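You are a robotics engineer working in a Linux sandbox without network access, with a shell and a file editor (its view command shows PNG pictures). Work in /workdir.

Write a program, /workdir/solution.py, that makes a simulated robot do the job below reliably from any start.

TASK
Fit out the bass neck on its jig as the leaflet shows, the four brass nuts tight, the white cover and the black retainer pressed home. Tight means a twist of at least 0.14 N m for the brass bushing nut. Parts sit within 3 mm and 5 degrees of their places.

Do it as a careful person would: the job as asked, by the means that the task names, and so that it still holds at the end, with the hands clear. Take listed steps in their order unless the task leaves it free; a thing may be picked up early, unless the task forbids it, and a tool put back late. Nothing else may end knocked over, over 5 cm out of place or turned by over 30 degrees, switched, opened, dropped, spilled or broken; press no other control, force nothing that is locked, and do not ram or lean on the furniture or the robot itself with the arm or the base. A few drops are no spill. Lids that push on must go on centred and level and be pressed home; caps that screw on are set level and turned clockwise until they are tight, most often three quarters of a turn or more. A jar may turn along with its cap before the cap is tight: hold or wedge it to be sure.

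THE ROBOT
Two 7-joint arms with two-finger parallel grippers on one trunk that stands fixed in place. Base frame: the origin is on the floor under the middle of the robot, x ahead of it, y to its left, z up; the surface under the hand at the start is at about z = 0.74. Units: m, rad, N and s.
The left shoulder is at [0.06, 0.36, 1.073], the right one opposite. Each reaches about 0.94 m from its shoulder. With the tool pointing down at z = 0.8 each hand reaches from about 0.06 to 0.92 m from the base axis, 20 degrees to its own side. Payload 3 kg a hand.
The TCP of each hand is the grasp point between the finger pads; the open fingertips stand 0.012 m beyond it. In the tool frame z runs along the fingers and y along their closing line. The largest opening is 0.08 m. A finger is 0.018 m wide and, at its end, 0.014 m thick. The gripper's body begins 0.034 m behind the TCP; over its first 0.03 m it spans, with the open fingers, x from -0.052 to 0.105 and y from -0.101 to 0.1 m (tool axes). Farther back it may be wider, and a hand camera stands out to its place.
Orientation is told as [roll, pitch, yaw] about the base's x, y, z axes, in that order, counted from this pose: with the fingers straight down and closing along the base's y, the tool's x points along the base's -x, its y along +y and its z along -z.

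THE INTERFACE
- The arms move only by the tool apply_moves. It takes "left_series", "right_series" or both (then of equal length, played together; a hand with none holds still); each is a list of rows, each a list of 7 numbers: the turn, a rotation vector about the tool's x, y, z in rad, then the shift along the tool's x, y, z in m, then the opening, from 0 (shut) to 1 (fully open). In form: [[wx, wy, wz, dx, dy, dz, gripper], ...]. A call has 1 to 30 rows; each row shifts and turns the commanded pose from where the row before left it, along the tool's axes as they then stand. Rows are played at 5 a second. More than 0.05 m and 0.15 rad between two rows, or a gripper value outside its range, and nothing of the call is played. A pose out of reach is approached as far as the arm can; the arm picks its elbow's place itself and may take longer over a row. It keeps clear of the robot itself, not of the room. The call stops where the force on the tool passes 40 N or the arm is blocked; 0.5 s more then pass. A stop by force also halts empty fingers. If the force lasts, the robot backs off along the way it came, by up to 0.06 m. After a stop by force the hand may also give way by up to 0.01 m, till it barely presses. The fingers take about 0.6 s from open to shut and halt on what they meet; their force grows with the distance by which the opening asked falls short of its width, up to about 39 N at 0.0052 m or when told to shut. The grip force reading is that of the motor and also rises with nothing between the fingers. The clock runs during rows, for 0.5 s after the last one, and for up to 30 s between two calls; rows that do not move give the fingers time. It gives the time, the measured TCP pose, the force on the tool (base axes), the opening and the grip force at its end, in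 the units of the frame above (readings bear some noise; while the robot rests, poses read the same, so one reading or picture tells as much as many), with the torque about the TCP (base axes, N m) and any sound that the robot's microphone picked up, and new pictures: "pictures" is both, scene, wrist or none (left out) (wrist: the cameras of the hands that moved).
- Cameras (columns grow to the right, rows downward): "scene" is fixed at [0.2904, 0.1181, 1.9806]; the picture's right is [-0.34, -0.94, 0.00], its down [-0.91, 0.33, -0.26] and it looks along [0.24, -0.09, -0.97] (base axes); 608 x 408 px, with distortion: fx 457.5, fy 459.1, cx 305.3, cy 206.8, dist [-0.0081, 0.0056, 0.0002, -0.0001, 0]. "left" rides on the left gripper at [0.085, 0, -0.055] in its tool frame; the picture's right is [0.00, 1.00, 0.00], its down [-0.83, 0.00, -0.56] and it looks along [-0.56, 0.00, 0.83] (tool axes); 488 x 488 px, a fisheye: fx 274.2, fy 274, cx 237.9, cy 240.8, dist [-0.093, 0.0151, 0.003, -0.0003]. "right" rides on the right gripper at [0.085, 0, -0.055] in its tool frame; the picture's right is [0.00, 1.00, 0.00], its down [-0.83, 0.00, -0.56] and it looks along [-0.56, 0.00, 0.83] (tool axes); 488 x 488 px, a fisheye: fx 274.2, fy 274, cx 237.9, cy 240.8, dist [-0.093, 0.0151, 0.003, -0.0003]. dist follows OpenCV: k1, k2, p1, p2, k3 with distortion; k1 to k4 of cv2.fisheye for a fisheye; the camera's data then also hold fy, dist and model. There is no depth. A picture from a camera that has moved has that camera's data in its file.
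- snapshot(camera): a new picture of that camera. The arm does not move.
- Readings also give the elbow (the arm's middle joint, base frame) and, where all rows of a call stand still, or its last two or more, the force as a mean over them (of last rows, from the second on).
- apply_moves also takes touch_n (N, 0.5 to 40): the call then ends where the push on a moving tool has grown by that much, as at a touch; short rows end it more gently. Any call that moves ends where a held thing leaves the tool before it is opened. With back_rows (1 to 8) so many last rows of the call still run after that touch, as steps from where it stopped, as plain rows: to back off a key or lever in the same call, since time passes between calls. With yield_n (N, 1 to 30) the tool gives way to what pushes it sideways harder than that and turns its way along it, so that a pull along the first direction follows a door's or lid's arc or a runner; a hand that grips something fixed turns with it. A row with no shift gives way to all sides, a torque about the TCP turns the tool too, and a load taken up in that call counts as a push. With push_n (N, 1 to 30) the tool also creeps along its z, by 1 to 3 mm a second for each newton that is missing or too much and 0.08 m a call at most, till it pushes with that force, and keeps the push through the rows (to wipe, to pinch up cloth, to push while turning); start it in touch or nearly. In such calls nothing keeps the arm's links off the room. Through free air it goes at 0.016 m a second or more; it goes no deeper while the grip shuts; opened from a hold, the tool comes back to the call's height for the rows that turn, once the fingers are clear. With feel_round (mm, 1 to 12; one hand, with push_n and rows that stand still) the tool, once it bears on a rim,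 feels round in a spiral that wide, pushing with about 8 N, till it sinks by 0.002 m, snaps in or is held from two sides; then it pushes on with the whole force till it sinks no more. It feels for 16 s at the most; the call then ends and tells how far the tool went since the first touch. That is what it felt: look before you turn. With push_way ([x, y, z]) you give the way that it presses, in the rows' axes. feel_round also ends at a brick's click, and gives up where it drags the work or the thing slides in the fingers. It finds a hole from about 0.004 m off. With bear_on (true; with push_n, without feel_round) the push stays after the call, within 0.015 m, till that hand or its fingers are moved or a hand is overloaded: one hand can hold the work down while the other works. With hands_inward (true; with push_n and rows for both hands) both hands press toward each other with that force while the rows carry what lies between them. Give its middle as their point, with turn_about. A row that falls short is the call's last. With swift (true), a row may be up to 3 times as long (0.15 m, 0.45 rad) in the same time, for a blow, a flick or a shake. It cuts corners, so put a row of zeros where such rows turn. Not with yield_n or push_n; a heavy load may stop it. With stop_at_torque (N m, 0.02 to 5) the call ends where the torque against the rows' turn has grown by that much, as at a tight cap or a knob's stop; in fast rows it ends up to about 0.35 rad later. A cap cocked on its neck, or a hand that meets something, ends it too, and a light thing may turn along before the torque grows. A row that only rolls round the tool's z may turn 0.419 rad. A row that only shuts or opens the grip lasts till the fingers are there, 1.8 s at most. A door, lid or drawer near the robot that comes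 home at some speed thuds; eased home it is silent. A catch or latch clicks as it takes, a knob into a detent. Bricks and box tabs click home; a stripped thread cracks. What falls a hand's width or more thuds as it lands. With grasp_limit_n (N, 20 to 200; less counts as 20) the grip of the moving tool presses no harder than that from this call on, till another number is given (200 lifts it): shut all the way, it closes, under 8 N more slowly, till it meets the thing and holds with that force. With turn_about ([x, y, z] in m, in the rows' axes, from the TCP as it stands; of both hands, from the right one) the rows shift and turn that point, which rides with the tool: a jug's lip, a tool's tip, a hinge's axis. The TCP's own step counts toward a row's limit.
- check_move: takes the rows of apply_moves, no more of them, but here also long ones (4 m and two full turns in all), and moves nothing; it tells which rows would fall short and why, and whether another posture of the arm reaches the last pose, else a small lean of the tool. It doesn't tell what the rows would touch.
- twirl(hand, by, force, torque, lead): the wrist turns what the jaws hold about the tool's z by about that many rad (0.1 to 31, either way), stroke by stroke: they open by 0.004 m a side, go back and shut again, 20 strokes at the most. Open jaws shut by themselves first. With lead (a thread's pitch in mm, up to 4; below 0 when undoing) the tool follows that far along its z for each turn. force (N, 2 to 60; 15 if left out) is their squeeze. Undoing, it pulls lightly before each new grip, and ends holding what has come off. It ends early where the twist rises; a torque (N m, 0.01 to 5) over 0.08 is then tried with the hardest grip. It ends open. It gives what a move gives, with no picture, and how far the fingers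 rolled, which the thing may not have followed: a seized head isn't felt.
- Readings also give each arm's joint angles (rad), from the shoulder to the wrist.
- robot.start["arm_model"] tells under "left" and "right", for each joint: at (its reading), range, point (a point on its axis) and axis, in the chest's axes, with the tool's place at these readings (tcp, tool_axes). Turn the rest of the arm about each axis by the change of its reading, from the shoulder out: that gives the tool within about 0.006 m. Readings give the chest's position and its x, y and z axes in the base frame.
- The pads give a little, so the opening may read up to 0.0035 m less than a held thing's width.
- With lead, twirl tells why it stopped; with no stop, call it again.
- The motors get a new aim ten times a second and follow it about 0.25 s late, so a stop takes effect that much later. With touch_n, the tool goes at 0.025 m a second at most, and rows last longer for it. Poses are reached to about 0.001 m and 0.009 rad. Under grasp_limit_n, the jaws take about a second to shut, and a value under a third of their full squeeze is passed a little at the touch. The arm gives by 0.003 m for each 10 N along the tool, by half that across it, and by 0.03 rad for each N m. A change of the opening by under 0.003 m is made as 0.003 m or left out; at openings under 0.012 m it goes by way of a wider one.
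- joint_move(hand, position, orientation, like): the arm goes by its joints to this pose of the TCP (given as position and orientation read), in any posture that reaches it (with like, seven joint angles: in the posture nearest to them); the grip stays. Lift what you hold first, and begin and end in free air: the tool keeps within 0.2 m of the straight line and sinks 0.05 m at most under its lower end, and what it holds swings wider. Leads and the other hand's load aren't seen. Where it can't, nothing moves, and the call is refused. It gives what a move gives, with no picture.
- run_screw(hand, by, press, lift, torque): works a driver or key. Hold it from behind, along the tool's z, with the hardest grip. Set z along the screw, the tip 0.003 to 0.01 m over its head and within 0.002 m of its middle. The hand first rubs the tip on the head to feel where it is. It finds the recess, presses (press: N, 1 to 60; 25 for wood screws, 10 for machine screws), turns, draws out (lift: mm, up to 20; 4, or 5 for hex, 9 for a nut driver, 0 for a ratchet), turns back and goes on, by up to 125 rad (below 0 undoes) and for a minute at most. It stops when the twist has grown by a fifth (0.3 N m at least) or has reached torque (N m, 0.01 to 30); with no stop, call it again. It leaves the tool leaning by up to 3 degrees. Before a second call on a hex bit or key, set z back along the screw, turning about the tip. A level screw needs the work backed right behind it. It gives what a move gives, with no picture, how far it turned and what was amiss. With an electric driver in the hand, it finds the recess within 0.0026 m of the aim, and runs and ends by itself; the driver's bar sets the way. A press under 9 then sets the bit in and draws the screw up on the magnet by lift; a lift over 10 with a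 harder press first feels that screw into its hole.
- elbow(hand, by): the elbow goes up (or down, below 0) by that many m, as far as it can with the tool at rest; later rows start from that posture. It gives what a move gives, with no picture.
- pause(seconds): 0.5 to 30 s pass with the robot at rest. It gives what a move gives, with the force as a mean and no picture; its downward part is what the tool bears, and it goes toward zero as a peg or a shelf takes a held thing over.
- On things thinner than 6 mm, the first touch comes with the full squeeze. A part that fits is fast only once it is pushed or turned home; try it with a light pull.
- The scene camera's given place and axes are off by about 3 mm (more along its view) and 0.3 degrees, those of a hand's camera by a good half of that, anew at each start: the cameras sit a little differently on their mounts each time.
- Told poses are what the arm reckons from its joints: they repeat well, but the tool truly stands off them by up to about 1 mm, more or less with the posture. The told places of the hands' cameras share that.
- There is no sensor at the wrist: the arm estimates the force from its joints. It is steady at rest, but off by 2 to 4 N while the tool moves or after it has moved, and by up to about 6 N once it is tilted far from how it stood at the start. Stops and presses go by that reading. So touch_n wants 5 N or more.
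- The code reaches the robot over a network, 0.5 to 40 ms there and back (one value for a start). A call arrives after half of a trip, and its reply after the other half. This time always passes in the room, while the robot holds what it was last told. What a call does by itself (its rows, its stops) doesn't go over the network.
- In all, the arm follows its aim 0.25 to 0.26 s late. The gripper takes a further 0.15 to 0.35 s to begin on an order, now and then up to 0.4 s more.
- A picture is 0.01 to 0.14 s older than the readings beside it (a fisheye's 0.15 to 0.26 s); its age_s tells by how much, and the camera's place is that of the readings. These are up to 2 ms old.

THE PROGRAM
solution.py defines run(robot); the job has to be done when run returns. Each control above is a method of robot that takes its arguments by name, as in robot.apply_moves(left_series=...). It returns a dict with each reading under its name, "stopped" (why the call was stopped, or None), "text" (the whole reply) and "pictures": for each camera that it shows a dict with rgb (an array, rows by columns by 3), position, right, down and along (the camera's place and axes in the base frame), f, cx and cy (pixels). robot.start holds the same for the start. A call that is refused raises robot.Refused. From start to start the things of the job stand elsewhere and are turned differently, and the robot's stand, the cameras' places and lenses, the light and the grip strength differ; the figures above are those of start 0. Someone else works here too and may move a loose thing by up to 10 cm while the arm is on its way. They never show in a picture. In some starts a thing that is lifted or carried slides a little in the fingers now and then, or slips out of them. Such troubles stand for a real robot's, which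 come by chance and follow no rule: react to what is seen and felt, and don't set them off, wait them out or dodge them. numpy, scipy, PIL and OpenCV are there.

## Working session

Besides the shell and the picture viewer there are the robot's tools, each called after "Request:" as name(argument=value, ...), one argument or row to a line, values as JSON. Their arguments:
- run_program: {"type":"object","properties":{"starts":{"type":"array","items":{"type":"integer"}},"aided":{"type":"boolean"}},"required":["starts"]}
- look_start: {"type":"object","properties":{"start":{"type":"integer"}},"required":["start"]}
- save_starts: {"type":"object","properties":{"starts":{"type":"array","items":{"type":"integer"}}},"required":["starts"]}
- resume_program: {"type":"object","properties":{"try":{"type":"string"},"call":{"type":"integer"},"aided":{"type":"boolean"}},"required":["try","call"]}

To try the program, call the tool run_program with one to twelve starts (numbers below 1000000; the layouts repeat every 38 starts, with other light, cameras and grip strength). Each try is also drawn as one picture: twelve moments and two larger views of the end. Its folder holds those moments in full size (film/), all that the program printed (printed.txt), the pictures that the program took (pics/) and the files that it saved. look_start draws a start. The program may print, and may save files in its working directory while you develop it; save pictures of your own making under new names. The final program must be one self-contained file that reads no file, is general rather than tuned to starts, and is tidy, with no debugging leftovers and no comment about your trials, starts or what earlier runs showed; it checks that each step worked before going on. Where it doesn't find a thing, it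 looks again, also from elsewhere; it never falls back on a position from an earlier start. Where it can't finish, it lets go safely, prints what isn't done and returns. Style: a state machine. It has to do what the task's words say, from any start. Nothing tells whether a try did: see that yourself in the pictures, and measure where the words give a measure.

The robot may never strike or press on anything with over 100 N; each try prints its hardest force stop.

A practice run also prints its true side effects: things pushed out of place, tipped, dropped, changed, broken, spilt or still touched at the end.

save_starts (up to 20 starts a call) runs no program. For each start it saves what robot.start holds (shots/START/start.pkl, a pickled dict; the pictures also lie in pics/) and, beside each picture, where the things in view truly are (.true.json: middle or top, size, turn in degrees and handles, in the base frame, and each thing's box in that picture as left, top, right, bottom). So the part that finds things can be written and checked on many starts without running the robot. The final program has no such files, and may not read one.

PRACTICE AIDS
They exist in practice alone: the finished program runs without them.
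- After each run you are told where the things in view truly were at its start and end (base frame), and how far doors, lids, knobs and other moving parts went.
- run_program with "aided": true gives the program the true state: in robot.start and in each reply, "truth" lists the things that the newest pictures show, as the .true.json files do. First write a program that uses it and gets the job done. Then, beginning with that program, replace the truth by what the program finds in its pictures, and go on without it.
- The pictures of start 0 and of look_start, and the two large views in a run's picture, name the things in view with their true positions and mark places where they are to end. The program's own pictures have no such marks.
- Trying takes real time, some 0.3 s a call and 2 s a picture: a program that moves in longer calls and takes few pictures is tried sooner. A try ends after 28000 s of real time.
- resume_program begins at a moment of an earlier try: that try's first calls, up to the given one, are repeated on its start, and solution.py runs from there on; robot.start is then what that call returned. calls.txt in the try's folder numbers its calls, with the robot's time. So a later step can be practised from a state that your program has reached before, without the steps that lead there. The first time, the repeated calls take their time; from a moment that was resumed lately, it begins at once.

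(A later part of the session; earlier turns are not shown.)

```bash
cd /workdir; ls; ls src dev; wc -l src/*; cat src/a_geometry.py src/b_models.py
```

```text
__pycache__
dev
pics
runs
shots
solution.py
src
start0
view
dev:
G.pkl
build.sh
cal10.pkl
cal12.pkl
cal15.pkl
cal18.pkl
cal19.pkl
cal2.pkl
cal20.pkl
cal21.pkl
cal24.pkl
cal25.pkl
cal32.pkl
cal9.pkl
cam9.pkl
crop.py
e1.py
e2.py
e3.py
harness.py
lib.py
m1.py
m2.py
m3.py
m4.py
m5.py
m6.py
m7.py
m8.py
m9.py
metro.py
mont.py
parts10.pkl
parts12.pkl
parts15.pkl
parts18.pkl
parts19.pkl
parts2.pkl
parts20.pkl
parts21.pkl
parts24.pkl
parts25.pkl
parts32.pkl
parts9.pkl
st10.pkl
st12.pkl
st15.pkl
st18.pkl
st19.pkl
st2.pkl
st20.pkl
st21.pkl
st24.pkl
st25.pkl
st32.pkl
st9.pkl
t1.py
t2.py
t3.py
t4.py
t5.py
t6.py
tr.py
v.py
x0.py
x1.py
x2.py
x3.py
x4.py
x5.py
x6.py
x7.py
xlib.py

src:
a_geometry.py
b_models.py
c_camera.py
d_hand.py
e_scene.py
f_finder.py
  179 src/a_geometry.py
   42 src/b_models.py
  200 src/c_camera.py
  136 src/d_hand.py
  175 src/e_scene.py
  232 src/f_finder.py
  964 total
import collections
import copy
import functools
import itertools
import math

import cv2
import numpy as np
from scipy import ndimage, optimize, spatial
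from scipy.spatial.transform import Rotation

MM = 0.001
UP = np.array([0.0, 0.0, 1.0])
FINGERS_DOWN = np.diag([-1.0, 1.0, -1.0])


# ---------------------------------------------------------------- poses (4 x 4 matrices)

def turn(vector):
    return Rotation.from_rotvec(vector).as_matrix()


def turn_vector(matrix):
    return Rotation.from_matrix(matrix[:3, :3]).as_rotvec()


def pose(place=(0, 0, 0), axes=None, yaw=0.0):
    result = np.eye(4)
    result[:3, :3] = turn(UP * yaw) if axes is None else axes
    result[:3, 3] = place
    return result


def inverse(a):
    return pose(-a[:3, :3].T @ a[:3, 3], a[:3, :3].T)


def apply(a, points):
    return np.asarray(points, float) @ a[:3, :3].T + a[:3, 3]


def shifted(a, by):
    return pose(a[:3, 3] + by, a[:3, :3])


def nudged(a, step):
    """The pose shifted by step[:3] and turned about its own origin by step[3:], both in outer axes."""
    return pose(a[:3, 3] + step[:3], turn(step[3:6]) @ a[:3, :3])


def step_between(a, b):
    """The step by which nudged() takes a to b."""
    return np.r_[b[:3, 3] - a[:3, 3], turn_vector(b[:3, :3] @ a[:3, :3].T)]


def gap(a, b):
    """Distance and angle between two poses."""
    return np.linalg.norm(a[:3, 3] - b[:3, 3]), np.linalg.norm(turn_vector(a[:3, :3].T @ b[:3, :3]))


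def yaw_of(a):
    return math.atan2(a[1, 0] - a[0, 1], a[0, 0] + a[1, 1])


def tilt_of(a):
    return math.acos(np.clip(a[2, 2], -1, 1))


def wrap(angle, period=2 * math.pi):
    return (angle + period / 2) % period - period / 2


def unit(vector):
    return vector / (np.linalg.norm(vector, axis=-1, keepdims=True) + 1e-12)


def turn_onto(a, b):
    """The least turn that takes the direction a to the direction b."""
    axis = np.cross(a, b)
    if np.linalg.norm(axis) < 1e-6:
        axis = 1e-9 * unit(np.cross(a, [0.0, 1.0, 0.0] if abs(a[1]) < 0.9 else [1.0, 0.0, 0.0]))
    return turn(axis / np.linalg.norm(axis) * math.atan2(np.linalg.norm(axis), a @ b))


def pointing(yaw=0.0, pitch=0.0):
    """Tool axes with the fingers down, leant by pitch about their closing line and turned by yaw."""
    return turn(UP * yaw) @ turn([0, pitch, 0]) @ FINGERS_DOWN


# ---------------------------------------------------------------- shapes (drawn in mm, kept in m)

def box(length, width, x=0.0, y=0.0):
    return np.array([[-1, -1], [1, -1], [1, 1], [-1, 1]]) * [length / 2, width / 2] + [x, y]


def disc(diameter, x=0.0, y=0.0, sides=24):
    angles = (np.arange(sides) + 0.5) * 2 * math.pi / sides
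    return np.c_[np.cos(angles), np.sin(angles)] * diameter / 2 + [x, y]


def mirrored(half):
    """A counter-clockwise outline from its half with y > 0, given with falling x."""
    half = np.array(half, float)
    return np.vstack([half, half[::-1] * [1, -1]])


class Shape:
    """A rigid thing made of upright prisms (outline, bottom, top), less the pits sunk into it."""

    def __init__(self, solids, pits=(), cell=0.2, spacing=1.5, creases=True):
        self.cell = cell * MM
        prisms = [(np.asarray(o, float) * MM, a * MM, b * MM, sign)
                  for group, sign in ((solids, 1), (pits, -1)) for o, a, b in group]
        self._paint(prisms)
        self._trace(prisms, spacing * MM)
        self.sharp = creases & ((self.face_a * self.face_b).sum(1) < 0.7)
        self.solids = [np.vstack([np.c_[o, np.full(len(o), z)] for z in (a, b)]) for o, a, b, sign in prisms if sign > 0]
        self.corners = np.vstack(self.solids)
        self.middle = (self.corners.min(0) + self.corners.max(0)) / 2
        self.radius = np.linalg.norm(self.corners - self.middle, axis=1).max()

    def _paint(self, prisms):
        """Maps of the lowest and highest material over each cell, a little smaller than the thing."""
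        flat = np.vstack([p[0] for p in prisms])
        self.origin = flat.min(0) - 3 * self.cell
        size = np.ceil((flat.max(0) - self.origin) / self.cell).astype(int) + 4
        self.low, self.high = np.full(size, np.inf), np.full(size, -np.inf)
        for outline, bottom, top, sign in prisms:
            mask = np.zeros(size, np.uint8)
            cv2.fillPoly(mask, [np.round((outline - self.origin)[:, ::-1] / self.cell * 16).astype(np.int32)], 1, shift=4)
            inside = (cv2.erode if sign > 0 else cv2.dilate)(mask, np.ones((3, 3), np.uint8)) > 0
            if sign > 0:
                self.low[inside] = np.minimum(self.low[inside], bottom)
                self.high[inside] = np.maximum(self.high[inside], top)
            else:
                self.high[inside] = np.minimum(self.high[inside], bottom)

    def _trace(self, prisms, spacing):
        """Points along every edge, each with its direction and the normals of the two faces that meet there."""
        rows = []
        for index, (outline, bottom, top, sign) in enumerate(prisms):
            sides = np.c_[np.roll(outline, -1, 0) - outline, np.zeros(len(outline))]
            normals = sign * np.cross(unit(sides), UP)
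            for k, (corner, side, normal) in enumerate(zip(outline, sides, normals)):
                count = max(1, int(np.linalg.norm(side) / spacing + 0.137))
                for share in (np.arange(count) + 0.5) / count:
                    place = np.r_[corner, 0] + share * side
                    rows.append((place + UP * top, unit(side), normal, UP, index))
                    rows.append((place + UP * bottom, unit(side), normal, -sign * UP, index))
                count = int((top - bottom) / spacing + 0.137) if sign > 0 else 0
                for share in (np.arange(count) + 0.5) / count:
                    rows.append((np.r_[corner, bottom + share * (top - bottom)], UP, normal, normals[k - 1], index))
        self.points, self.ways, self.face_a, self.face_b, self.owner = (np.array(c) for c in zip(*rows))

    def holds(self, points):
        """Which of these points (own frame) lie in the material."""
        index = np.rint((points[..., :2] - self.origin) / self.cell).astype(int)
        i, j = np.clip(index[..., 0], 0, self.low.shape[0] - 1), np.clip(index[..., 1], 0, self.low.shape[1] - 1)
        return (points[..., 2] > self.low[i, j] + 0.1 * MM) & (points[..., 2] < self.high[i, j] - 0.1 * MM)

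    def filling(self, count):
        """Points spread evenly through the material."""
        points = np.random.default_rng(0).uniform(self.corners.min(0), self.corners.max(0), (40 * count, 3))
        return points[self.holds(points)][:count]

    def hides(self, points, eye):
        """Which of these points the thing hides from the eye (all in its own frame)."""
        ways = unit(eye - points)
        entry = np.maximum(((self.middle - points) * ways).sum(1) - self.radius, 0)
        steps = np.r_[np.arange(0.5, 6, 0.5), np.arange(6, 30, 1.0), np.arange(30, 80, 2.0)] * MM
        steps = steps[steps < 2 * self.radius]
        return self.holds(points[:, None] + ways[:, None] * (entry[:, None] + steps)[..., None]).any(1)

    def seen_from(self, eye):
        """Indices of the edge points that show from the eye (own frame)."""
        sight = eye - self.points
        front_a, front_b = (sight * self.face_a).sum(1) > 0, (sight * self.face_b).sum(1) > 0
        index = np.nonzero((front_a != front_b) | (front_a & front_b & self.sharp))[0]
        return index[~self.hides(self.points[index], eye)]


# ---------------------------------------------------------------- the kit

TABLE = 0.740
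PLATE_TOP = TABLE + 35.5 * MM
POCKET_FLOOR = TABLE + 30 * MM
HEAD_TOP = TABLE + 58 * MM
BOARD_TOP = TABLE + 8 * MM
POSTS = [(32.5, 24), (32.5, -24), (-32.5, 24), (-32.5, -24)]

# Jig and neck: the origin lies between the four posts, on the top face; x points to the headstock's tip.
PLATE = Shape([(box(115, 90), -5.5, 0)], [(box(28.6, 25.6, x, y), -5.5, 0) for x, y in POSTS], cell=0.3, spacing=3)
HEADSTOCK = mirrored([(76, 0.1), (78.4, 4.5), (80, 11), (80, 19.4), (77.3, 27.7), (71.3, 35.5), (63.7, 40), (53, 42.2),
                      (-50, 42.5), (-57.6, 42.1), (-65.2, 40), (-72.8, 36.2), (-80.3, 31.5), (-87.9, 25.8),
                      (-94, 22.1), (-101.6, 20.8), (-106.9, 20.6)])
SLOT_X, SLOT_FLOOR, COVER_X = -115.1, 5.2, -76.9
HEAD = Shape([(HEADSTOCK, -14, 0), (box(4.7, 40.4, SLOT_X + 5.3), 0, 10.7),
              (mirrored([(-107.5, 20.2), (-200, 21.9)]), 2, SLOT_FLOOR), (mirrored([(SLOT_X - 3, 20.3), (-200, 21.9)]), 2, 10.7)],
             [(disc(14.8, x, y), -14, 0) for x, y in POSTS] + [(disc(5.7, sides=12), -8, 0), (disc(7.4, COVER_X, sides=12), -0.5, 0)]
             + [(disc(3.7, COVER_X + x, sides=8), -8, 0) for x in (-11.1, 11.1)], cell=0.3, spacing=2)
NECK = Shape([(HEADSTOCK, -14, 0), (mirrored([(-107.5, 20.2), (-150, 21)]), -14, 10.7),
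              (mirrored([(-150, 21), (-667, 30.5)]), -14, 12)], cell=1, spacing=6)
JIG_BASE = Shape([(box(700, 120, -272.5), -35.5, -18)], cell=2, spacing=50)
CRADLE = Shape([(box(32, 86, -590), -18, 30)], cell=2, spacing=50)

# The parts board: the origin lies in the middle of its top face. The leaflet's lies at the right end of its foot.
BOARD = Shape([(box(219.7, 169.6), -8, 0), (box(30, 30, -70, 52), 0, 11.5), (box(36, 11, 0, 52), 0, 8)]
              + [(box(4.5, 24, x, 52), 0, 5) for x in (65.5, 75.5)] + [(box(9, 29, x, -55), 0, 8) for x in (-78, -26, 26, 78)],
              cell=0.5, spacing=4)
LEAFLET = Shape([(box(440, 200 - 0.4 * z, -215, 100 + 0.2 * z), 0, z + 10) for z in range(0, 290, 10)], cell=10, spacing=500)

# Loose parts: the origin lies on the main axis, at the bottom.
MACHINE_HEAD = Shape([(box(20, 22), 0, 1.2), (box(23.6, 26), 1.2, 14.1), (disc(13.7), 14.1, 36), (disc(8.9), 36, 53.4),
                      (box(22, 4.2, 22.5), 9.6, 11.6), (mirrored([(57.8, 10.4), (52, 13.8), (46.1, 14.3), (33.5, 5.1)]), 10, 11.6)],
                     creases=False)
WASHER = Shape([(disc(22.6, sides=36), 0, 1.5)], [(disc(14.7), 0, 1.5)])
NUT = Shape([(disc(19 / math.cos(math.pi / 6), sides=6), 0, 8)], [(disc(14), 0, 8)], spacing=1.2)
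BONE = Shape([(box(40, 5), 0, 11.2)], spacing=1.2)
COVER = Shape([(mirrored([(20.2, 2.6), (18.7, 4.5), (2.3, 9.05), (-17.8, 10.8), (-19.9, 8.7)]), 6.7, 9.8)]
              + [(disc(3.2, x, sides=8), 0, 6.7) for x in (-11, 11)], spacing=1.2)
RETAINER = Shape([(disc(4.9, sides=16), 0, 8.6), (disc(9), 8.6, 14.6), (disc(18.8, sides=32), 14.6, 19.5)], spacing=1.2)
```

```bash
cd /workdir; cat src/c_camera.py src/d_hand.py
```

```text
# ---------------------------------------------------------------- pictures

CAMERA_SEAT = pose([0.085, 0, -0.055], np.c_[[0, 1, 0], unit(np.array([-0.125, 0, -0.085])), unit(np.array([-0.085, 0, 0.125]))])


def finger_boxes(width):
    """The pads and the upper fingers as (low, high) corners in the tool's frame."""
    half = width / 2 / MM
    one = np.array([((-9, half, -8), (9, half + 14, 12)), ((-10, half + 5, -16), (10, half + 20, -8)),
                    ((-10.5, half + 8, -34), (10.5, half + 27, -16))])
    return np.vstack([one, np.sort(one * [1, -1, 1], 1)]) * MM


# The palm, the box on its back, the camera and the wrist.
BODY_BOXES = np.array([((-19, -102, -105), (19, 102, -34)), ((-52, -17, -81), (-19, 17, -45)),
                       ((72, -14, -85), (107, 14, -50)), ((-48, -48, -210), (48, 48, -100))]) * MM


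class Picture:
    """A picture of a hand's camera, with the camera's and the tool's place when it was taken."""

    def __init__(self, shot, width, mount, tint):
        self.rgb, self.tint = shot["rgb"].astype(np.float32), tint
        self.focal, self.centre = np.array([shot["f"], shot["fy"]]), np.array([shot["cx"], shot["cy"]])
        self.bend = np.array(shot["dist"], float)
        axes = Rotation.from_matrix(np.c_[shot["right"], shot["down"], shot["along"]]).as_matrix()
        self.told = pose(shot["position"], axes)
        self.place, self.tool, self.width = self.told @ mount, self.told @ inverse(CAMERA_SEAT), width

    @property
    def eye(self):
        return self.place[:3, 3]

    def tones(self):
        """Lightness, warmth and greenness of each pixel, as logarithms, with the table's grey at zero."""
        levels = np.log((cv2.GaussianBlur(self.rgb, (0, 0), 0.7) + 10) / self.tint).astype(np.float32)
        return cv2.transform(levels, np.array([[1 / 3, 1 / 3, 1 / 3], [1, 0, -1], [-0.5, 1, -0.5]]))

    def edge_maps(self):
        """For eight directions of the normal, how clear an edge lies near each pixel."""
        smooth = cv2.GaussianBlur(self.rgb, (0, 0), 0.8)
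        across, down = (cv2.Sobel(smooth, cv2.CV_32F, k, 1 - k) / 8 for k in (1, 0))
        uu, vv, uv = (across ** 2).sum(2), (down ** 2).sum(2), (across * down).sum(2)
        angle, power = 0.5 * np.arctan2(2 * uv, uu - vv), np.hypot(uu - vv, 2 * uv)
        clear = power / (power + (2 + 0.04 * smooth.mean(2)) ** 2)
        clear *= power / (cv2.dilate(power, np.ones((3, 3), np.uint8)) + 1e-6)
        maps = [cv2.dilate(clear * np.cos(angle - k * math.pi / 8) ** 6, np.ones((3, 3), np.uint8)) for k in range(8)]
        return np.array([cv2.GaussianBlur(one, (0, 0), 0.9) for one in maps])

    def from_tool(self):
        """The same picture with all places given in the tool's frame."""
        other = copy.copy(self)
        other.place, other.tool = inverse(self.tool) @ self.place, np.eye(4)
        return other

    def project(self, points):
        local = (points - self.eye) @ self.place[:3, :3]
        radius = np.hypot(local[..., 0], local[..., 1]) + 1e-12
        angle = np.arctan2(radius, local[..., 2])
        bent = angle * np.polyval(np.r_[self.bend[::-1], 1], np.minimum(angle, 1.3) ** 2)
        return local[..., :2] * (bent / radius)[..., None] * self.focal + self.centre

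    def rays(self, pixels):
        flat = (np.asarray(pixels, float) - self.centre) / self.focal
        bent = np.linalg.norm(flat, axis=-1, keepdims=True) + 1e-12
        angles = np.linspace(0, 1.5, 600)
        angle = np.interp(bent, angles * np.polyval(np.r_[self.bend[::-1], 1], np.minimum(angles, 1.3) ** 2), angles)
        return np.concatenate([flat / bent * np.sin(angle), np.cos(angle)], -1) @ self.place[:3, :3].T

    def on_level(self, pixels, height):
        rays = self.rays(pixels)
        return self.eye + rays * (height - self.eye[2]) / np.minimum(rays[..., 2:], -1e-3)

    def sample(self, pixels, image=None, how=cv2.INTER_LINEAR):
        pixels = np.asarray(pixels, np.float32)
        count = pixels.size // 2
        table = np.resize(pixels, (-(-count // 1024), 1024, 2))
        image = self.rgb if image is None else image
        values = cv2.remap(image, table, None, how, borderMode=cv2.BORDER_REPLICATE)
        return values.reshape((-1,) + image.shape[2:])[:count].reshape(pixels.shape[:-1] + image.shape[2:])

    def shows(self, points, pixels=None):
        """Which points lie in the picture and are not hidden by the hand."""
        pixels = self.project(points) if pixels is None else pixels
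        size = np.array(self.rgb.shape[1::-1])
        seen = (pixels > 5).all(-1) & (pixels < size - 6).all(-1) & (np.linalg.norm(pixels - self.centre, axis=-1) < 265)
        back = inverse(self.tool)
        eye = apply(back, self.eye)
        rate = 1 / (apply(back, points) - eye + 1e-12)
        for low, high in [*finger_boxes(self.width), BODY_BOXES[0]]:
            a, b = (low - 1.2 * MM - eye) * rate, (high + 1.2 * MM - eye) * rate
            enter, leave = np.minimum(a, b).max(-1), np.maximum(a, b).min(-1)
            seen &= ~((enter < leave) & (enter < 1) & (leave > 0))
        return seen


# ---------------------------------------------------------------- fitting a shape's edges to pictures

def visible_edges(shape, place, picture, terrain=None):
    """Edge points of the placed shape that show: their indices, pixels and normals in the picture."""
    index = shape.seen_from(apply(inverse(place), picture.eye))
    points = apply(place, shape.points[index])
    pixels = picture.project(points)
    seen = picture.shows(points, pixels)
    if terrain:
        seen &= ~terrain.hides(points, picture.eye)
    index, pixels = index[seen], pixels[seen]
    along = unit(picture.project(apply(place, shape.points[index] + 0.1 * MM * shape.ways[index])) - pixels)
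    return index, pixels, along[:, ::-1] * [1, -1]


def nearest_edges(picture, pixels, normals, reach):
    """How far along each normal the best edge lies (pixels), and how clear it is (0 to 1)."""
    steps = np.arange(-reach - 1, reach + 1.01, 0.5)
    lanes = np.array([-1, 0, 1])[:, None] * (normals[:, ::-1] * [1, -1])[:, None, None]
    spots = pixels[:, None, None] + steps[:, None, None] * normals[:, None, None] + lanes
    colours = picture.sample(spots, how=cv2.INTER_CUBIC).mean(2)
    slope = np.linalg.norm(colours[:, 2:] - colours[:, :-2], axis=2)
    peak = np.zeros(slope.shape, bool)
    peak[:, 1:-1] = (slope[:, 1:-1] >= slope[:, 2:]) & (slope[:, 1:-1] >= slope[:, :-2])
    floor = 2.5 + 0.04 * colours.mean((1, 2))
    worth = peak * np.sqrt(slope) * np.exp(-(steps[1:-1] / reach) ** 2)
    row, best = np.arange(len(pixels)), np.clip(worth.argmax(1), 1, len(steps) - 4)
    before, top, after = (slope[row, best + k] for k in (-1, 0, 1))
    offset = steps[best + 1] + 0.25 * np.clip((before - after) / np.minimum(before - 2 * top + after, -1e-6), -2, 2)
    return offset, peak[row, best] * top ** 2 / (top ** 2 + floor ** 2)


Fit = collections.namedtuple("Fit", "place support count firmness")


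def fit(shape, guess, pictures, slack, reaches=(5, 3, 2, 1.5), terrain=None):
    """Moves the shape from the guess till its edges lie on those of the pictures.

    slack tells how far each of the six parts of a step may plausibly go. The result's support is the share of
    the visible edges that were found, its firmness the information that the pictures give about the step.
    """
    place, prior = guess, np.diag(1 / np.maximum(slack, 1e-6) ** 2)
    support, count, firmness = 0.0, 0, np.zeros((6, 6))
    for reach in reaches:
        found = []
        for picture in pictures:
            index, pixels, normals = visible_edges(shape, place, picture, terrain)
            if len(index):
                offset, clear = nearest_edges(picture, pixels, normals, reach)
                points = apply(place, shape.points[index])
                pull = np.stack([((picture.project(points + 1e-5 * axis) - pixels) * normals).sum(1) / 1e-5
                                 for axis in np.eye(3)], 1)
                found.append((np.c_[pull, np.cross(points - place[:3, 3], pull)], offset, clear))
        if not found:
            return Fit(place, 0.0, 0, firmness)
        rates, offset, clear = (np.concatenate(part) for part in zip(*found))
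        drift, step = step_between(guess, place), np.zeros(6)
        for width in (reach, 0.5 * reach, 0.3 * reach, 0.3 * reach):
            weight = clear / (1 + ((offset - rates @ step) / width) ** 2)
            firmness = rates.T @ (weight[:, None] * rates)
            step = np.linalg.solve(firmness + prior, rates.T @ (weight * offset) - prior @ drift)
        place = nudged(place, step)
        support, count = float(np.mean(clear * np.exp(-((offset - rates @ step) / 0.9) ** 2))), len(offset)
    return Fit(place, support, count, firmness)


def slack(flat=0.0, height=0.0, lean=0.0, spin=0.0):
    """Plausible errors, in mm and degrees, as the six parts of a step."""
    return np.r_[np.array([flat, flat, height]) * MM, np.radians([lean, lean, spin])]


def calibrate(pictures, plate):
    """The plate's pose and the camera's true seat on its mount, from one hand's pictures of the plate; or None."""
    posture, guess, x = np.diag(slack(0.4, 0.4, 0.08, 0.08) ** 2), plate, np.zeros(9)

    def unpack(x):
        return nudged(guess, np.r_[x[:2], 0, 0, 0, x[2]]), nudged(np.eye(4), x[3:])

    def misfit(x, sightings):
        plate, mount = unpack(x)
        parts = [root @ step_between(plate, told @ mount @ relative) for told, relative, root in sightings]
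        return np.concatenate(parts + [x[3:] / slack(2.5, 2.5, 0.2, 0.2)])

    for widest in (10, 5, 3):
        sightings = []
        for picture in pictures:
            fits = [fit(PLATE, shifted(plate, UP * height), [picture], slack(4, 3, 0.1, 1.5), np.geomspace(widest, 1.5, 5))
                    for height in (0, -2.5 * MM)]
            seen = max(fits, key=lambda one: one.support)
            if seen.support > 0.4 and seen.count > 60:
                firmness = seen.firmness @ np.linalg.inv(np.eye(6) + posture @ seen.firmness)
                root = np.linalg.cholesky((firmness + firmness.T) / 2 + 1e-6 * np.eye(6)).T
                sightings.append((picture.told, inverse(picture.place) @ seen.place, root))
        if len(sightings) < 3:
            return None
        x = optimize.least_squares(misfit, x, x_scale=MM, loss="soft_l1", args=(sightings,)).x
        plate, mount = unpack(x)
        for picture in pictures:
            picture.place = picture.told @ mount
    return plate, mount


# ---------------------------------------------------------------- the robot

class Trouble(Exception):
    """A step did not work out."""


class Rig:
    """The robot with its two hands and its newest readings."""

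    def __init__(self, robot):
        self.robot, self.reading = robot, robot.start
        self.left, self.right = Hand(self, "left"), Hand(self, "right")
        self.hands = (self.right, self.left)

    def other(self, hand):
        return self.left if hand is self.right else self.right

    def play(self, series, pictures="none", **options):
        """Plays each hand's rows; tells whether they ran to their end."""
        length = max(len(rows) for rows in series.values())
        for first in range(0, length, 30):
            last = min(first + 30, length)
            parts = {hand.side + "_series": (rows + [[0.0] * 6 + rows[-1][6:]] * length)[first:last]
                     for hand, rows in series.items()}
            self.reading = self.robot.apply_moves(pictures=pictures if last == length else "none", **parts, **options)
            if self.reading["stopped"]:
                for hand in series:
                    hand.aim = hand.pose
                return False
        return True

    def go(self, targets, speed=0.24, rest=0, **options):
        """Moves the hands to their targets together; tells whether they got there without a stop."""
        count = max(hand.rows_needed(hand.aim, target, speed) for hand, target in targets.items())
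        series = {hand: hand.rows(hand.aim, target, count) + [hand.row()] * rest for hand, target in targets.items()}
        return self.play(series, **options) and all([hand.arrive(target) for hand, target in targets.items()])


class Hand:
    """One arm with its gripper and camera. aim is the pose that its motors are taken to aim at."""

    def __init__(self, rig, side):
        self.rig, self.side, self.sign = rig, side, 1 if side == "left" else -1
        self.shoulder = np.array([0.06, 0.36 * self.sign, 1.073])
        self.mount, self.bias = np.eye(4), np.zeros(6)
        self.aim, self.opening = self.pose, self.width

    def read(self, name):
        return self.rig.reading[f"{self.side}_{name}"]

    @property
    def pose(self):
        axes = Rotation.from_euler("xyz", self.read("orientation")).as_matrix() @ FINGERS_DOWN
        return nudged(pose(self.read("position"), axes), self.bias)

    @property
    def width(self):
        return self.read("width")

    def bearing(self, place):
        return math.atan2(place[1] - self.shoulder[1], place[0] - self.shoulder[0])

    def wrist(self, tool):
        """How far the last joint stands from the middle of its range at this pose."""
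        return wrap(yaw_of(tool[:3, :3] @ FINGERS_DOWN) - self.bearing(tool[:3, 3]) + self.sign * math.pi / 4)

    def spare_reach(self, tool):
        """How much farther the arm could stretch at this pose."""
        arm = tool[:3, 3] - 0.21 * tool[:3, 2] - self.shoulder
        along = arm @ tool[:3, 2]
        return 0.719 - math.hypot(along, np.linalg.norm(arm - along * tool[:3, 2]) - 0.088)

    def swing(self, start, end):
        """The turn from one pose to the other: about the vertical, the way that the wrist allows, and the rest."""
        yaw = self.wrist(end) - self.wrist(start) + self.bearing(end[:3, 3]) - self.bearing(start[:3, 3])
        return yaw, turn_vector(start[:3, :3].T @ turn(-UP * yaw) @ end[:3, :3])

    def rows_needed(self, start, end, speed):
        yaw, rest = self.swing(start, end)
        return max(1, math.ceil(gap(start, end)[0] * 5 / speed), math.ceil((abs(yaw) + np.linalg.norm(rest)) / 0.145))

    def row(self, roll=0.0, ahead=0.0):
        return [0.0, 0.0, roll, 0.0, 0.0, ahead, float(np.clip(self.opening / 0.08, 0, 1))]

    def rows(self, start, end, count):
        yaw, rest = self.swing(start, end)
        poses = [pose(start[:3, 3] + share * (end - start)[:3, 3], turn(UP * yaw * share) @ start[:3, :3] @ turn(rest * share))
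                 for share in np.linspace(0, 1, count + 1)]
        steps = [inverse(a) @ b for a, b in zip(poses, poses[1:])]
        return [turn_vector(step).tolist() + step[:3, 3].tolist() + self.row()[6:] for step in steps]

    def arrive(self, target):
        """Takes in where the tool has come to rest; tells whether that is at the target."""
        far, turned = gap(self.pose, target)
        near = far < 8 * MM and turned < 0.08
        self.aim = nudged(target, 0.4 * step_between(target, self.pose)) if near else self.pose
        return near

    def go(self, target, speed=0.24, **options):
        return self.rig.go({self: target}, speed, **options)

    def follow(self, stations, speed=0.24, rest=0, **options):
        """Moves through several poses in one go, with a short halt at each corner."""
        rows = []
        for start, end in zip([self.aim] + stations, stations):
            rows += [self.row()] * bool(rows) + self.rows(start, end, self.rows_needed(start, end, speed))
        return self.rig.play({self: rows + [self.row()] * rest}, **options) and self.arrive(stations[-1])

    def land(self, target, tolerance):
        """Comes to the target, anew if need be, till the tool stands within the tolerance sideways."""
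        self.go(target, 0.1, rest=1)
        for _ in range(6):
            miss = step_between(target, self.pose)
            if np.linalg.norm(miss[:2]) < tolerance and np.linalg.norm(miss[3:]) < 0.012:
                break
            self.follow([shifted(target, np.array([2, 2, 3]) * MM), target], rest=1)

    def set_opening(self, width, **options):
        self.opening = width
        return self.rig.play({self: [self.row()]}, **options)

    def look(self):
        """A picture of the hand's camera, whose told place also shows how far the tool's reading is off."""
        self.rig.play({self: [self.row()]}, pictures="wrist")
        picture = Picture(self.rig.reading["pictures"][self.side], self.width, self.mount)
        change = step_between(self.pose, picture.tool)
        self.bias, self.aim = self.bias + change, nudged(self.aim, change)
        return picture


def camera_on(spot, distance, yaw=0.0, pitch=0.0):
    """The tool's pose at which its camera looks straight at the spot."""
    axes = pointing(yaw, pitch)
    return pose(spot - axes @ (CAMERA_SEAT[:3, 3] + distance * CAMERA_SEAT[:3, 2]), axes)
```

```bash
cd /workdir; cat src/e_scene.py
```

```text
# ---------------------------------------------------------------- the bench as a map

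GREY, WOOD, PAINT, CLUTTER = range(4)


class Terrain:
    """The highest point over each square millimetre of the bench, and what sort of surface lies there."""

    CORNER, SIZE = np.array([0.1, -0.9]), (1200, 1900)

    def __init__(self):
        self.height, self.surface = np.full(self.SIZE, TABLE, np.float32), np.full(self.SIZE, GREY, np.uint8)

    def cells(self, points):
        index = np.rint((points[..., :2] - self.CORNER) / MM).astype(int)
        return np.clip(index[..., 0], 0, self.SIZE[0] - 1), np.clip(index[..., 1], 0, self.SIZE[1] - 1)

    def at(self, points):
        return self.height[self.cells(points)]

    def add(self, shape, place, surface=CLUTTER):
        for corners in shape.solids:
            points = apply(place, corners)
            rows, columns = self.cells(points)
            window = np.s_[rows.min():rows.max() + 1, columns.min():columns.max() + 1]
            mask = np.zeros(self.height[window].shape, np.uint8)
            cv2.fillConvexPoly(mask, cv2.convexHull(np.c_[columns - columns.min(), rows - rows.min()].astype(np.int32)), 1)
            raised = (mask > 0) & (self.height[window] < points[:, 2].max())
            self.height[window][raised], self.surface[window][raised] = points[:, 2].max(), surface

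    def grown(self, margin):
        """The same map with everything wider by the margin."""
        other, size = copy.copy(self), 2 * round(margin / MM) + 1
        other.height = cv2.dilate(self.height, cv2.getStructuringElement(cv2.MORPH_ELLIPSE, (size, size)))
        return other

    def hides(self, points, eye):
        ways, hidden = unit(eye - points), np.zeros(len(points), bool)
        for step in (2, 4, 6, 9, 12, 16, 21, 27, 34, 42, 52, 64, 80, 100, 130, 170):
            on_way = points + ways * step * MM
            hidden |= on_way[:, 2] < self.at(on_way) - 1 * MM
        return hidden


class Plan:
    """A grid over the bench on which pictures are laid as if they had been taken from straight above."""

    def __init__(self, low, high, cell):
        self.cell = cell
        self.flat = np.stack(np.meshgrid(*(np.arange(a, b, cell) for a, b in zip(low, high)), indexing="ij"), -1)

    def tones(self, picture, height, terrain=None, farthest=0.6):
        """The picture's tones at each cell, and how well the picture shows that cell (0: not at all)."""
        points = np.dstack([self.flat, np.broadcast_to(height, self.flat.shape[:2])])
        distance = np.linalg.norm(points - picture.eye, axis=-1)
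        seen = (distance < farthest) & (picture.eye[2] - points[..., 2] > 0.45 * distance)
        pixels = picture.project(points[seen])
        good = picture.shows(points[seen], pixels)
        if terrain:
            good &= ~terrain.hides(points[seen], picture.eye)
        seen[seen] = good
        tones = np.zeros(points.shape, np.float32)
        if good.any():
            tones[seen] = picture.sample(pixels[good], picture.tones)
        return tones, seen * (0.2 / distance) ** 2

    def blend(self, pictures, height):
        """The tones of all pictures together, and where any of them shows the bench."""
        tones, weights = (np.array(part) for part in zip(*(self.tones(picture, height) for picture in pictures)))
        return (tones * weights[..., None]).sum(0) / (weights.sum(0)[..., None] + 1e-9), weights.sum(0) > 0

    def disc(self, radius):
        size = 2 * round(radius / self.cell) + 1
        return cv2.getStructuringElement(cv2.MORPH_ELLIPSE, (size, size))

    def patch(self, mask, closing, opening):
        """The places of the largest patch in the mask, once gaps are closed and thin bits taken off."""
        mask = cv2.morphologyEx(mask.astype(np.uint8), cv2.MORPH_CLOSE, self.disc(closing))
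        labels, count = ndimage.label(cv2.morphologyEx(mask, cv2.MORPH_OPEN, self.disc(opening)))
        return self.flat[labels == 1 + np.bincount(labels.ravel())[1:].argmax()] if count else self.flat[:0, 0]


WHOLE_BENCH = Plan((0.2, -0.7), (1.15, 0.7), 3 * MM)


def table_tint(rgb):
    """The table's colour in a picture from high above, in which it is the commonest dark thing."""
    colours = cv2.blur(rgb.astype(np.float32), (5, 5))[100:300, 100:380].reshape(-1, 3) + 10
    return np.median(colours[colours.sum(1) < np.median(colours.sum(1))], 0) * 1.15


def frame_round(places, height):
    """The pose of the least rectangle round the places, with x along its length and to the robot's right."""
    middle, (length, width), angle = cv2.minAreaRect((places / MM).astype(np.float32))
    yaw = math.radians(angle if length > width else angle + 90)
    return pose([middle[0] * MM, middle[1] * MM, height], yaw=wrap(yaw + math.pi / 2, math.pi) - math.pi / 2)


def spot_plate(pictures):
    """The rough pose of the jig's green plate, or None."""
    tones, _ = WHOLE_BENCH.blend(pictures, PLATE_TOP)
    places = WHOLE_BENCH.patch((tones[..., 2] > 0.14) & (tones[..., 1] < 0.35), 18 * MM, 12 * MM)
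    return frame_round(places, PLATE_TOP) if len(places) > 400 else None


def best_fit(shape, guesses, pictures, loose, least):
    """The pose of the best supported fit from any of the guesses, or None."""
    fits = [fit(shape, guess, pictures, loose, (10, 8, 6, 4, 3, 2, 1.5)) for guess in guesses]
    best = max(fits, key=lambda one: one.support * (one.count > 50))
    return best.place if best.support > least and best.count > 50 else None


def nearest(pictures, spot, count):
    """Those of the pictures that show the spot best."""
    showing = [picture for picture in pictures if picture.shows(spot[None])[0]]
    return sorted(showing, key=lambda picture: np.linalg.norm(picture.eye - spot))[:count]


def find_neck(pictures):
    """The neck's pose, from its pink headstock, or None."""
    for height in (TABLE + 14 * MM, HEAD_TOP, HEAD_TOP + 20 * MM):
        tones, _ = WHOLE_BENCH.blend(pictures, height)
        places = WHOLE_BENCH.patch(tones[..., 2] < -0.22, 9 * MM, 12 * MM)
        if len(places) > 500:
            rough = frame_round(places, height)
            guesses = [rough @ pose(yaw=yaw) @ pose([x * MM, 0, 0]) for yaw in (0, math.pi) for x in (4, 12)]
            neck = best_fit(HEAD, guesses, nearest(pictures, rough[:3, 3], 3), slack(6, 4, 2, 3), 0.35)
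            if neck is not None:
                return neck
    return None


def find_board(pictures, jig):
    """The pose of the wooden parts board, or None."""
    tones, _ = WHOLE_BENCH.blend(pictures, BOARD_TOP)
    beside = apply(inverse(jig), np.dstack([WHOLE_BENCH.flat, tones[..., 0]]))[..., 0] > 85 * MM
    places = WHOLE_BENCH.patch(beside & (tones[..., 1] > 0.35) & (tones[..., 2] > -0.15), 3 * MM, 21 * MM)
    if len(places) < 1500:
        return None
    rough = frame_round(places, BOARD_TOP)
    return best_fit(BOARD, [rough, rough @ pose(yaw=math.pi)], nearest(pictures, rough[:3, 3], 5), slack(6, 0, 0, 3), 0.3)


def find_leaflet(pictures, jig):
    """The pose of the leaflet that leans behind the jig, from its white foot; at the worst, close behind the jig."""
    tones, _ = WHOLE_BENCH.blend(pictures, TABLE)
    offset = WHOLE_BENCH.flat - jig[:2, 3]
    behind = (offset[..., 0] > 80 * MM) & (offset[..., 1] > -0.4)
    white = behind & (tones[..., 0] > 0.45) & (tones[..., 1] < 0.35)
    places = WHOLE_BENCH.patch(white, 15 * MM, 15 * MM)
    if len(places) < 500:
        return pose(apply(jig, [0.2, 0.11, TABLE - PLATE_TOP]), jig[:3, :3])
    ys = np.unique(places[:, 1])
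    xs = np.array([places[places[:, 1] == y, 0].min() for y in ys])
    lines = [np.abs(xs - slope * (ys - y) - x) < 4 * MM for slope in np.arange(-0.3, 0.31, 0.015) for x, y in zip(xs[::4], ys[::4])]
    foot = max(lines, key=np.sum)
    slope, x = np.polyfit(ys[foot], xs[foot], 1)
    strip = (white & (np.abs(WHOLE_BENCH.flat @ [1, -slope] - x - 4 * MM) < 8 * MM)).any(0)
    runs, _ = ndimage.label(ndimage.binary_closing(strip, np.ones(4)))
    end = WHOLE_BENCH.flat[0, runs == 1 + np.bincount(runs)[1:].argmax(), 1].min()
    return pose([x + slope * end - 2 * MM, end, TABLE], yaw=-math.pi / 2 - math.atan(slope))


def find_table_corner(pictures, jig):
    """Where the table ends toward the robot (x) and to its right (y), from the brown rim of its grey top."""
    tones, seen = WHOLE_BENCH.blend(pictures, TABLE)
    warmth, offset = np.ma.masked_array(tones[..., 1], ~seen), WHOLE_BENCH.flat - jig[:2, 3]
    xs, ys = offset[:, 0, 0], offset[0, :, 1]
    corner = []
    for along, band, beyond in ((xs, warmth[:, np.abs(ys + 0.2) < 0.25], -0.1), (ys, warmth[np.abs(xs) < 0.24].T, -0.38)):
        profile = np.ma.median(band, 1)
        corner.append(along[((profile[:-2] - profile[2:]).filled(0) * (along[2:] < beyond)).argmax() + 1])
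    return jig[:2, 3] + corner
```

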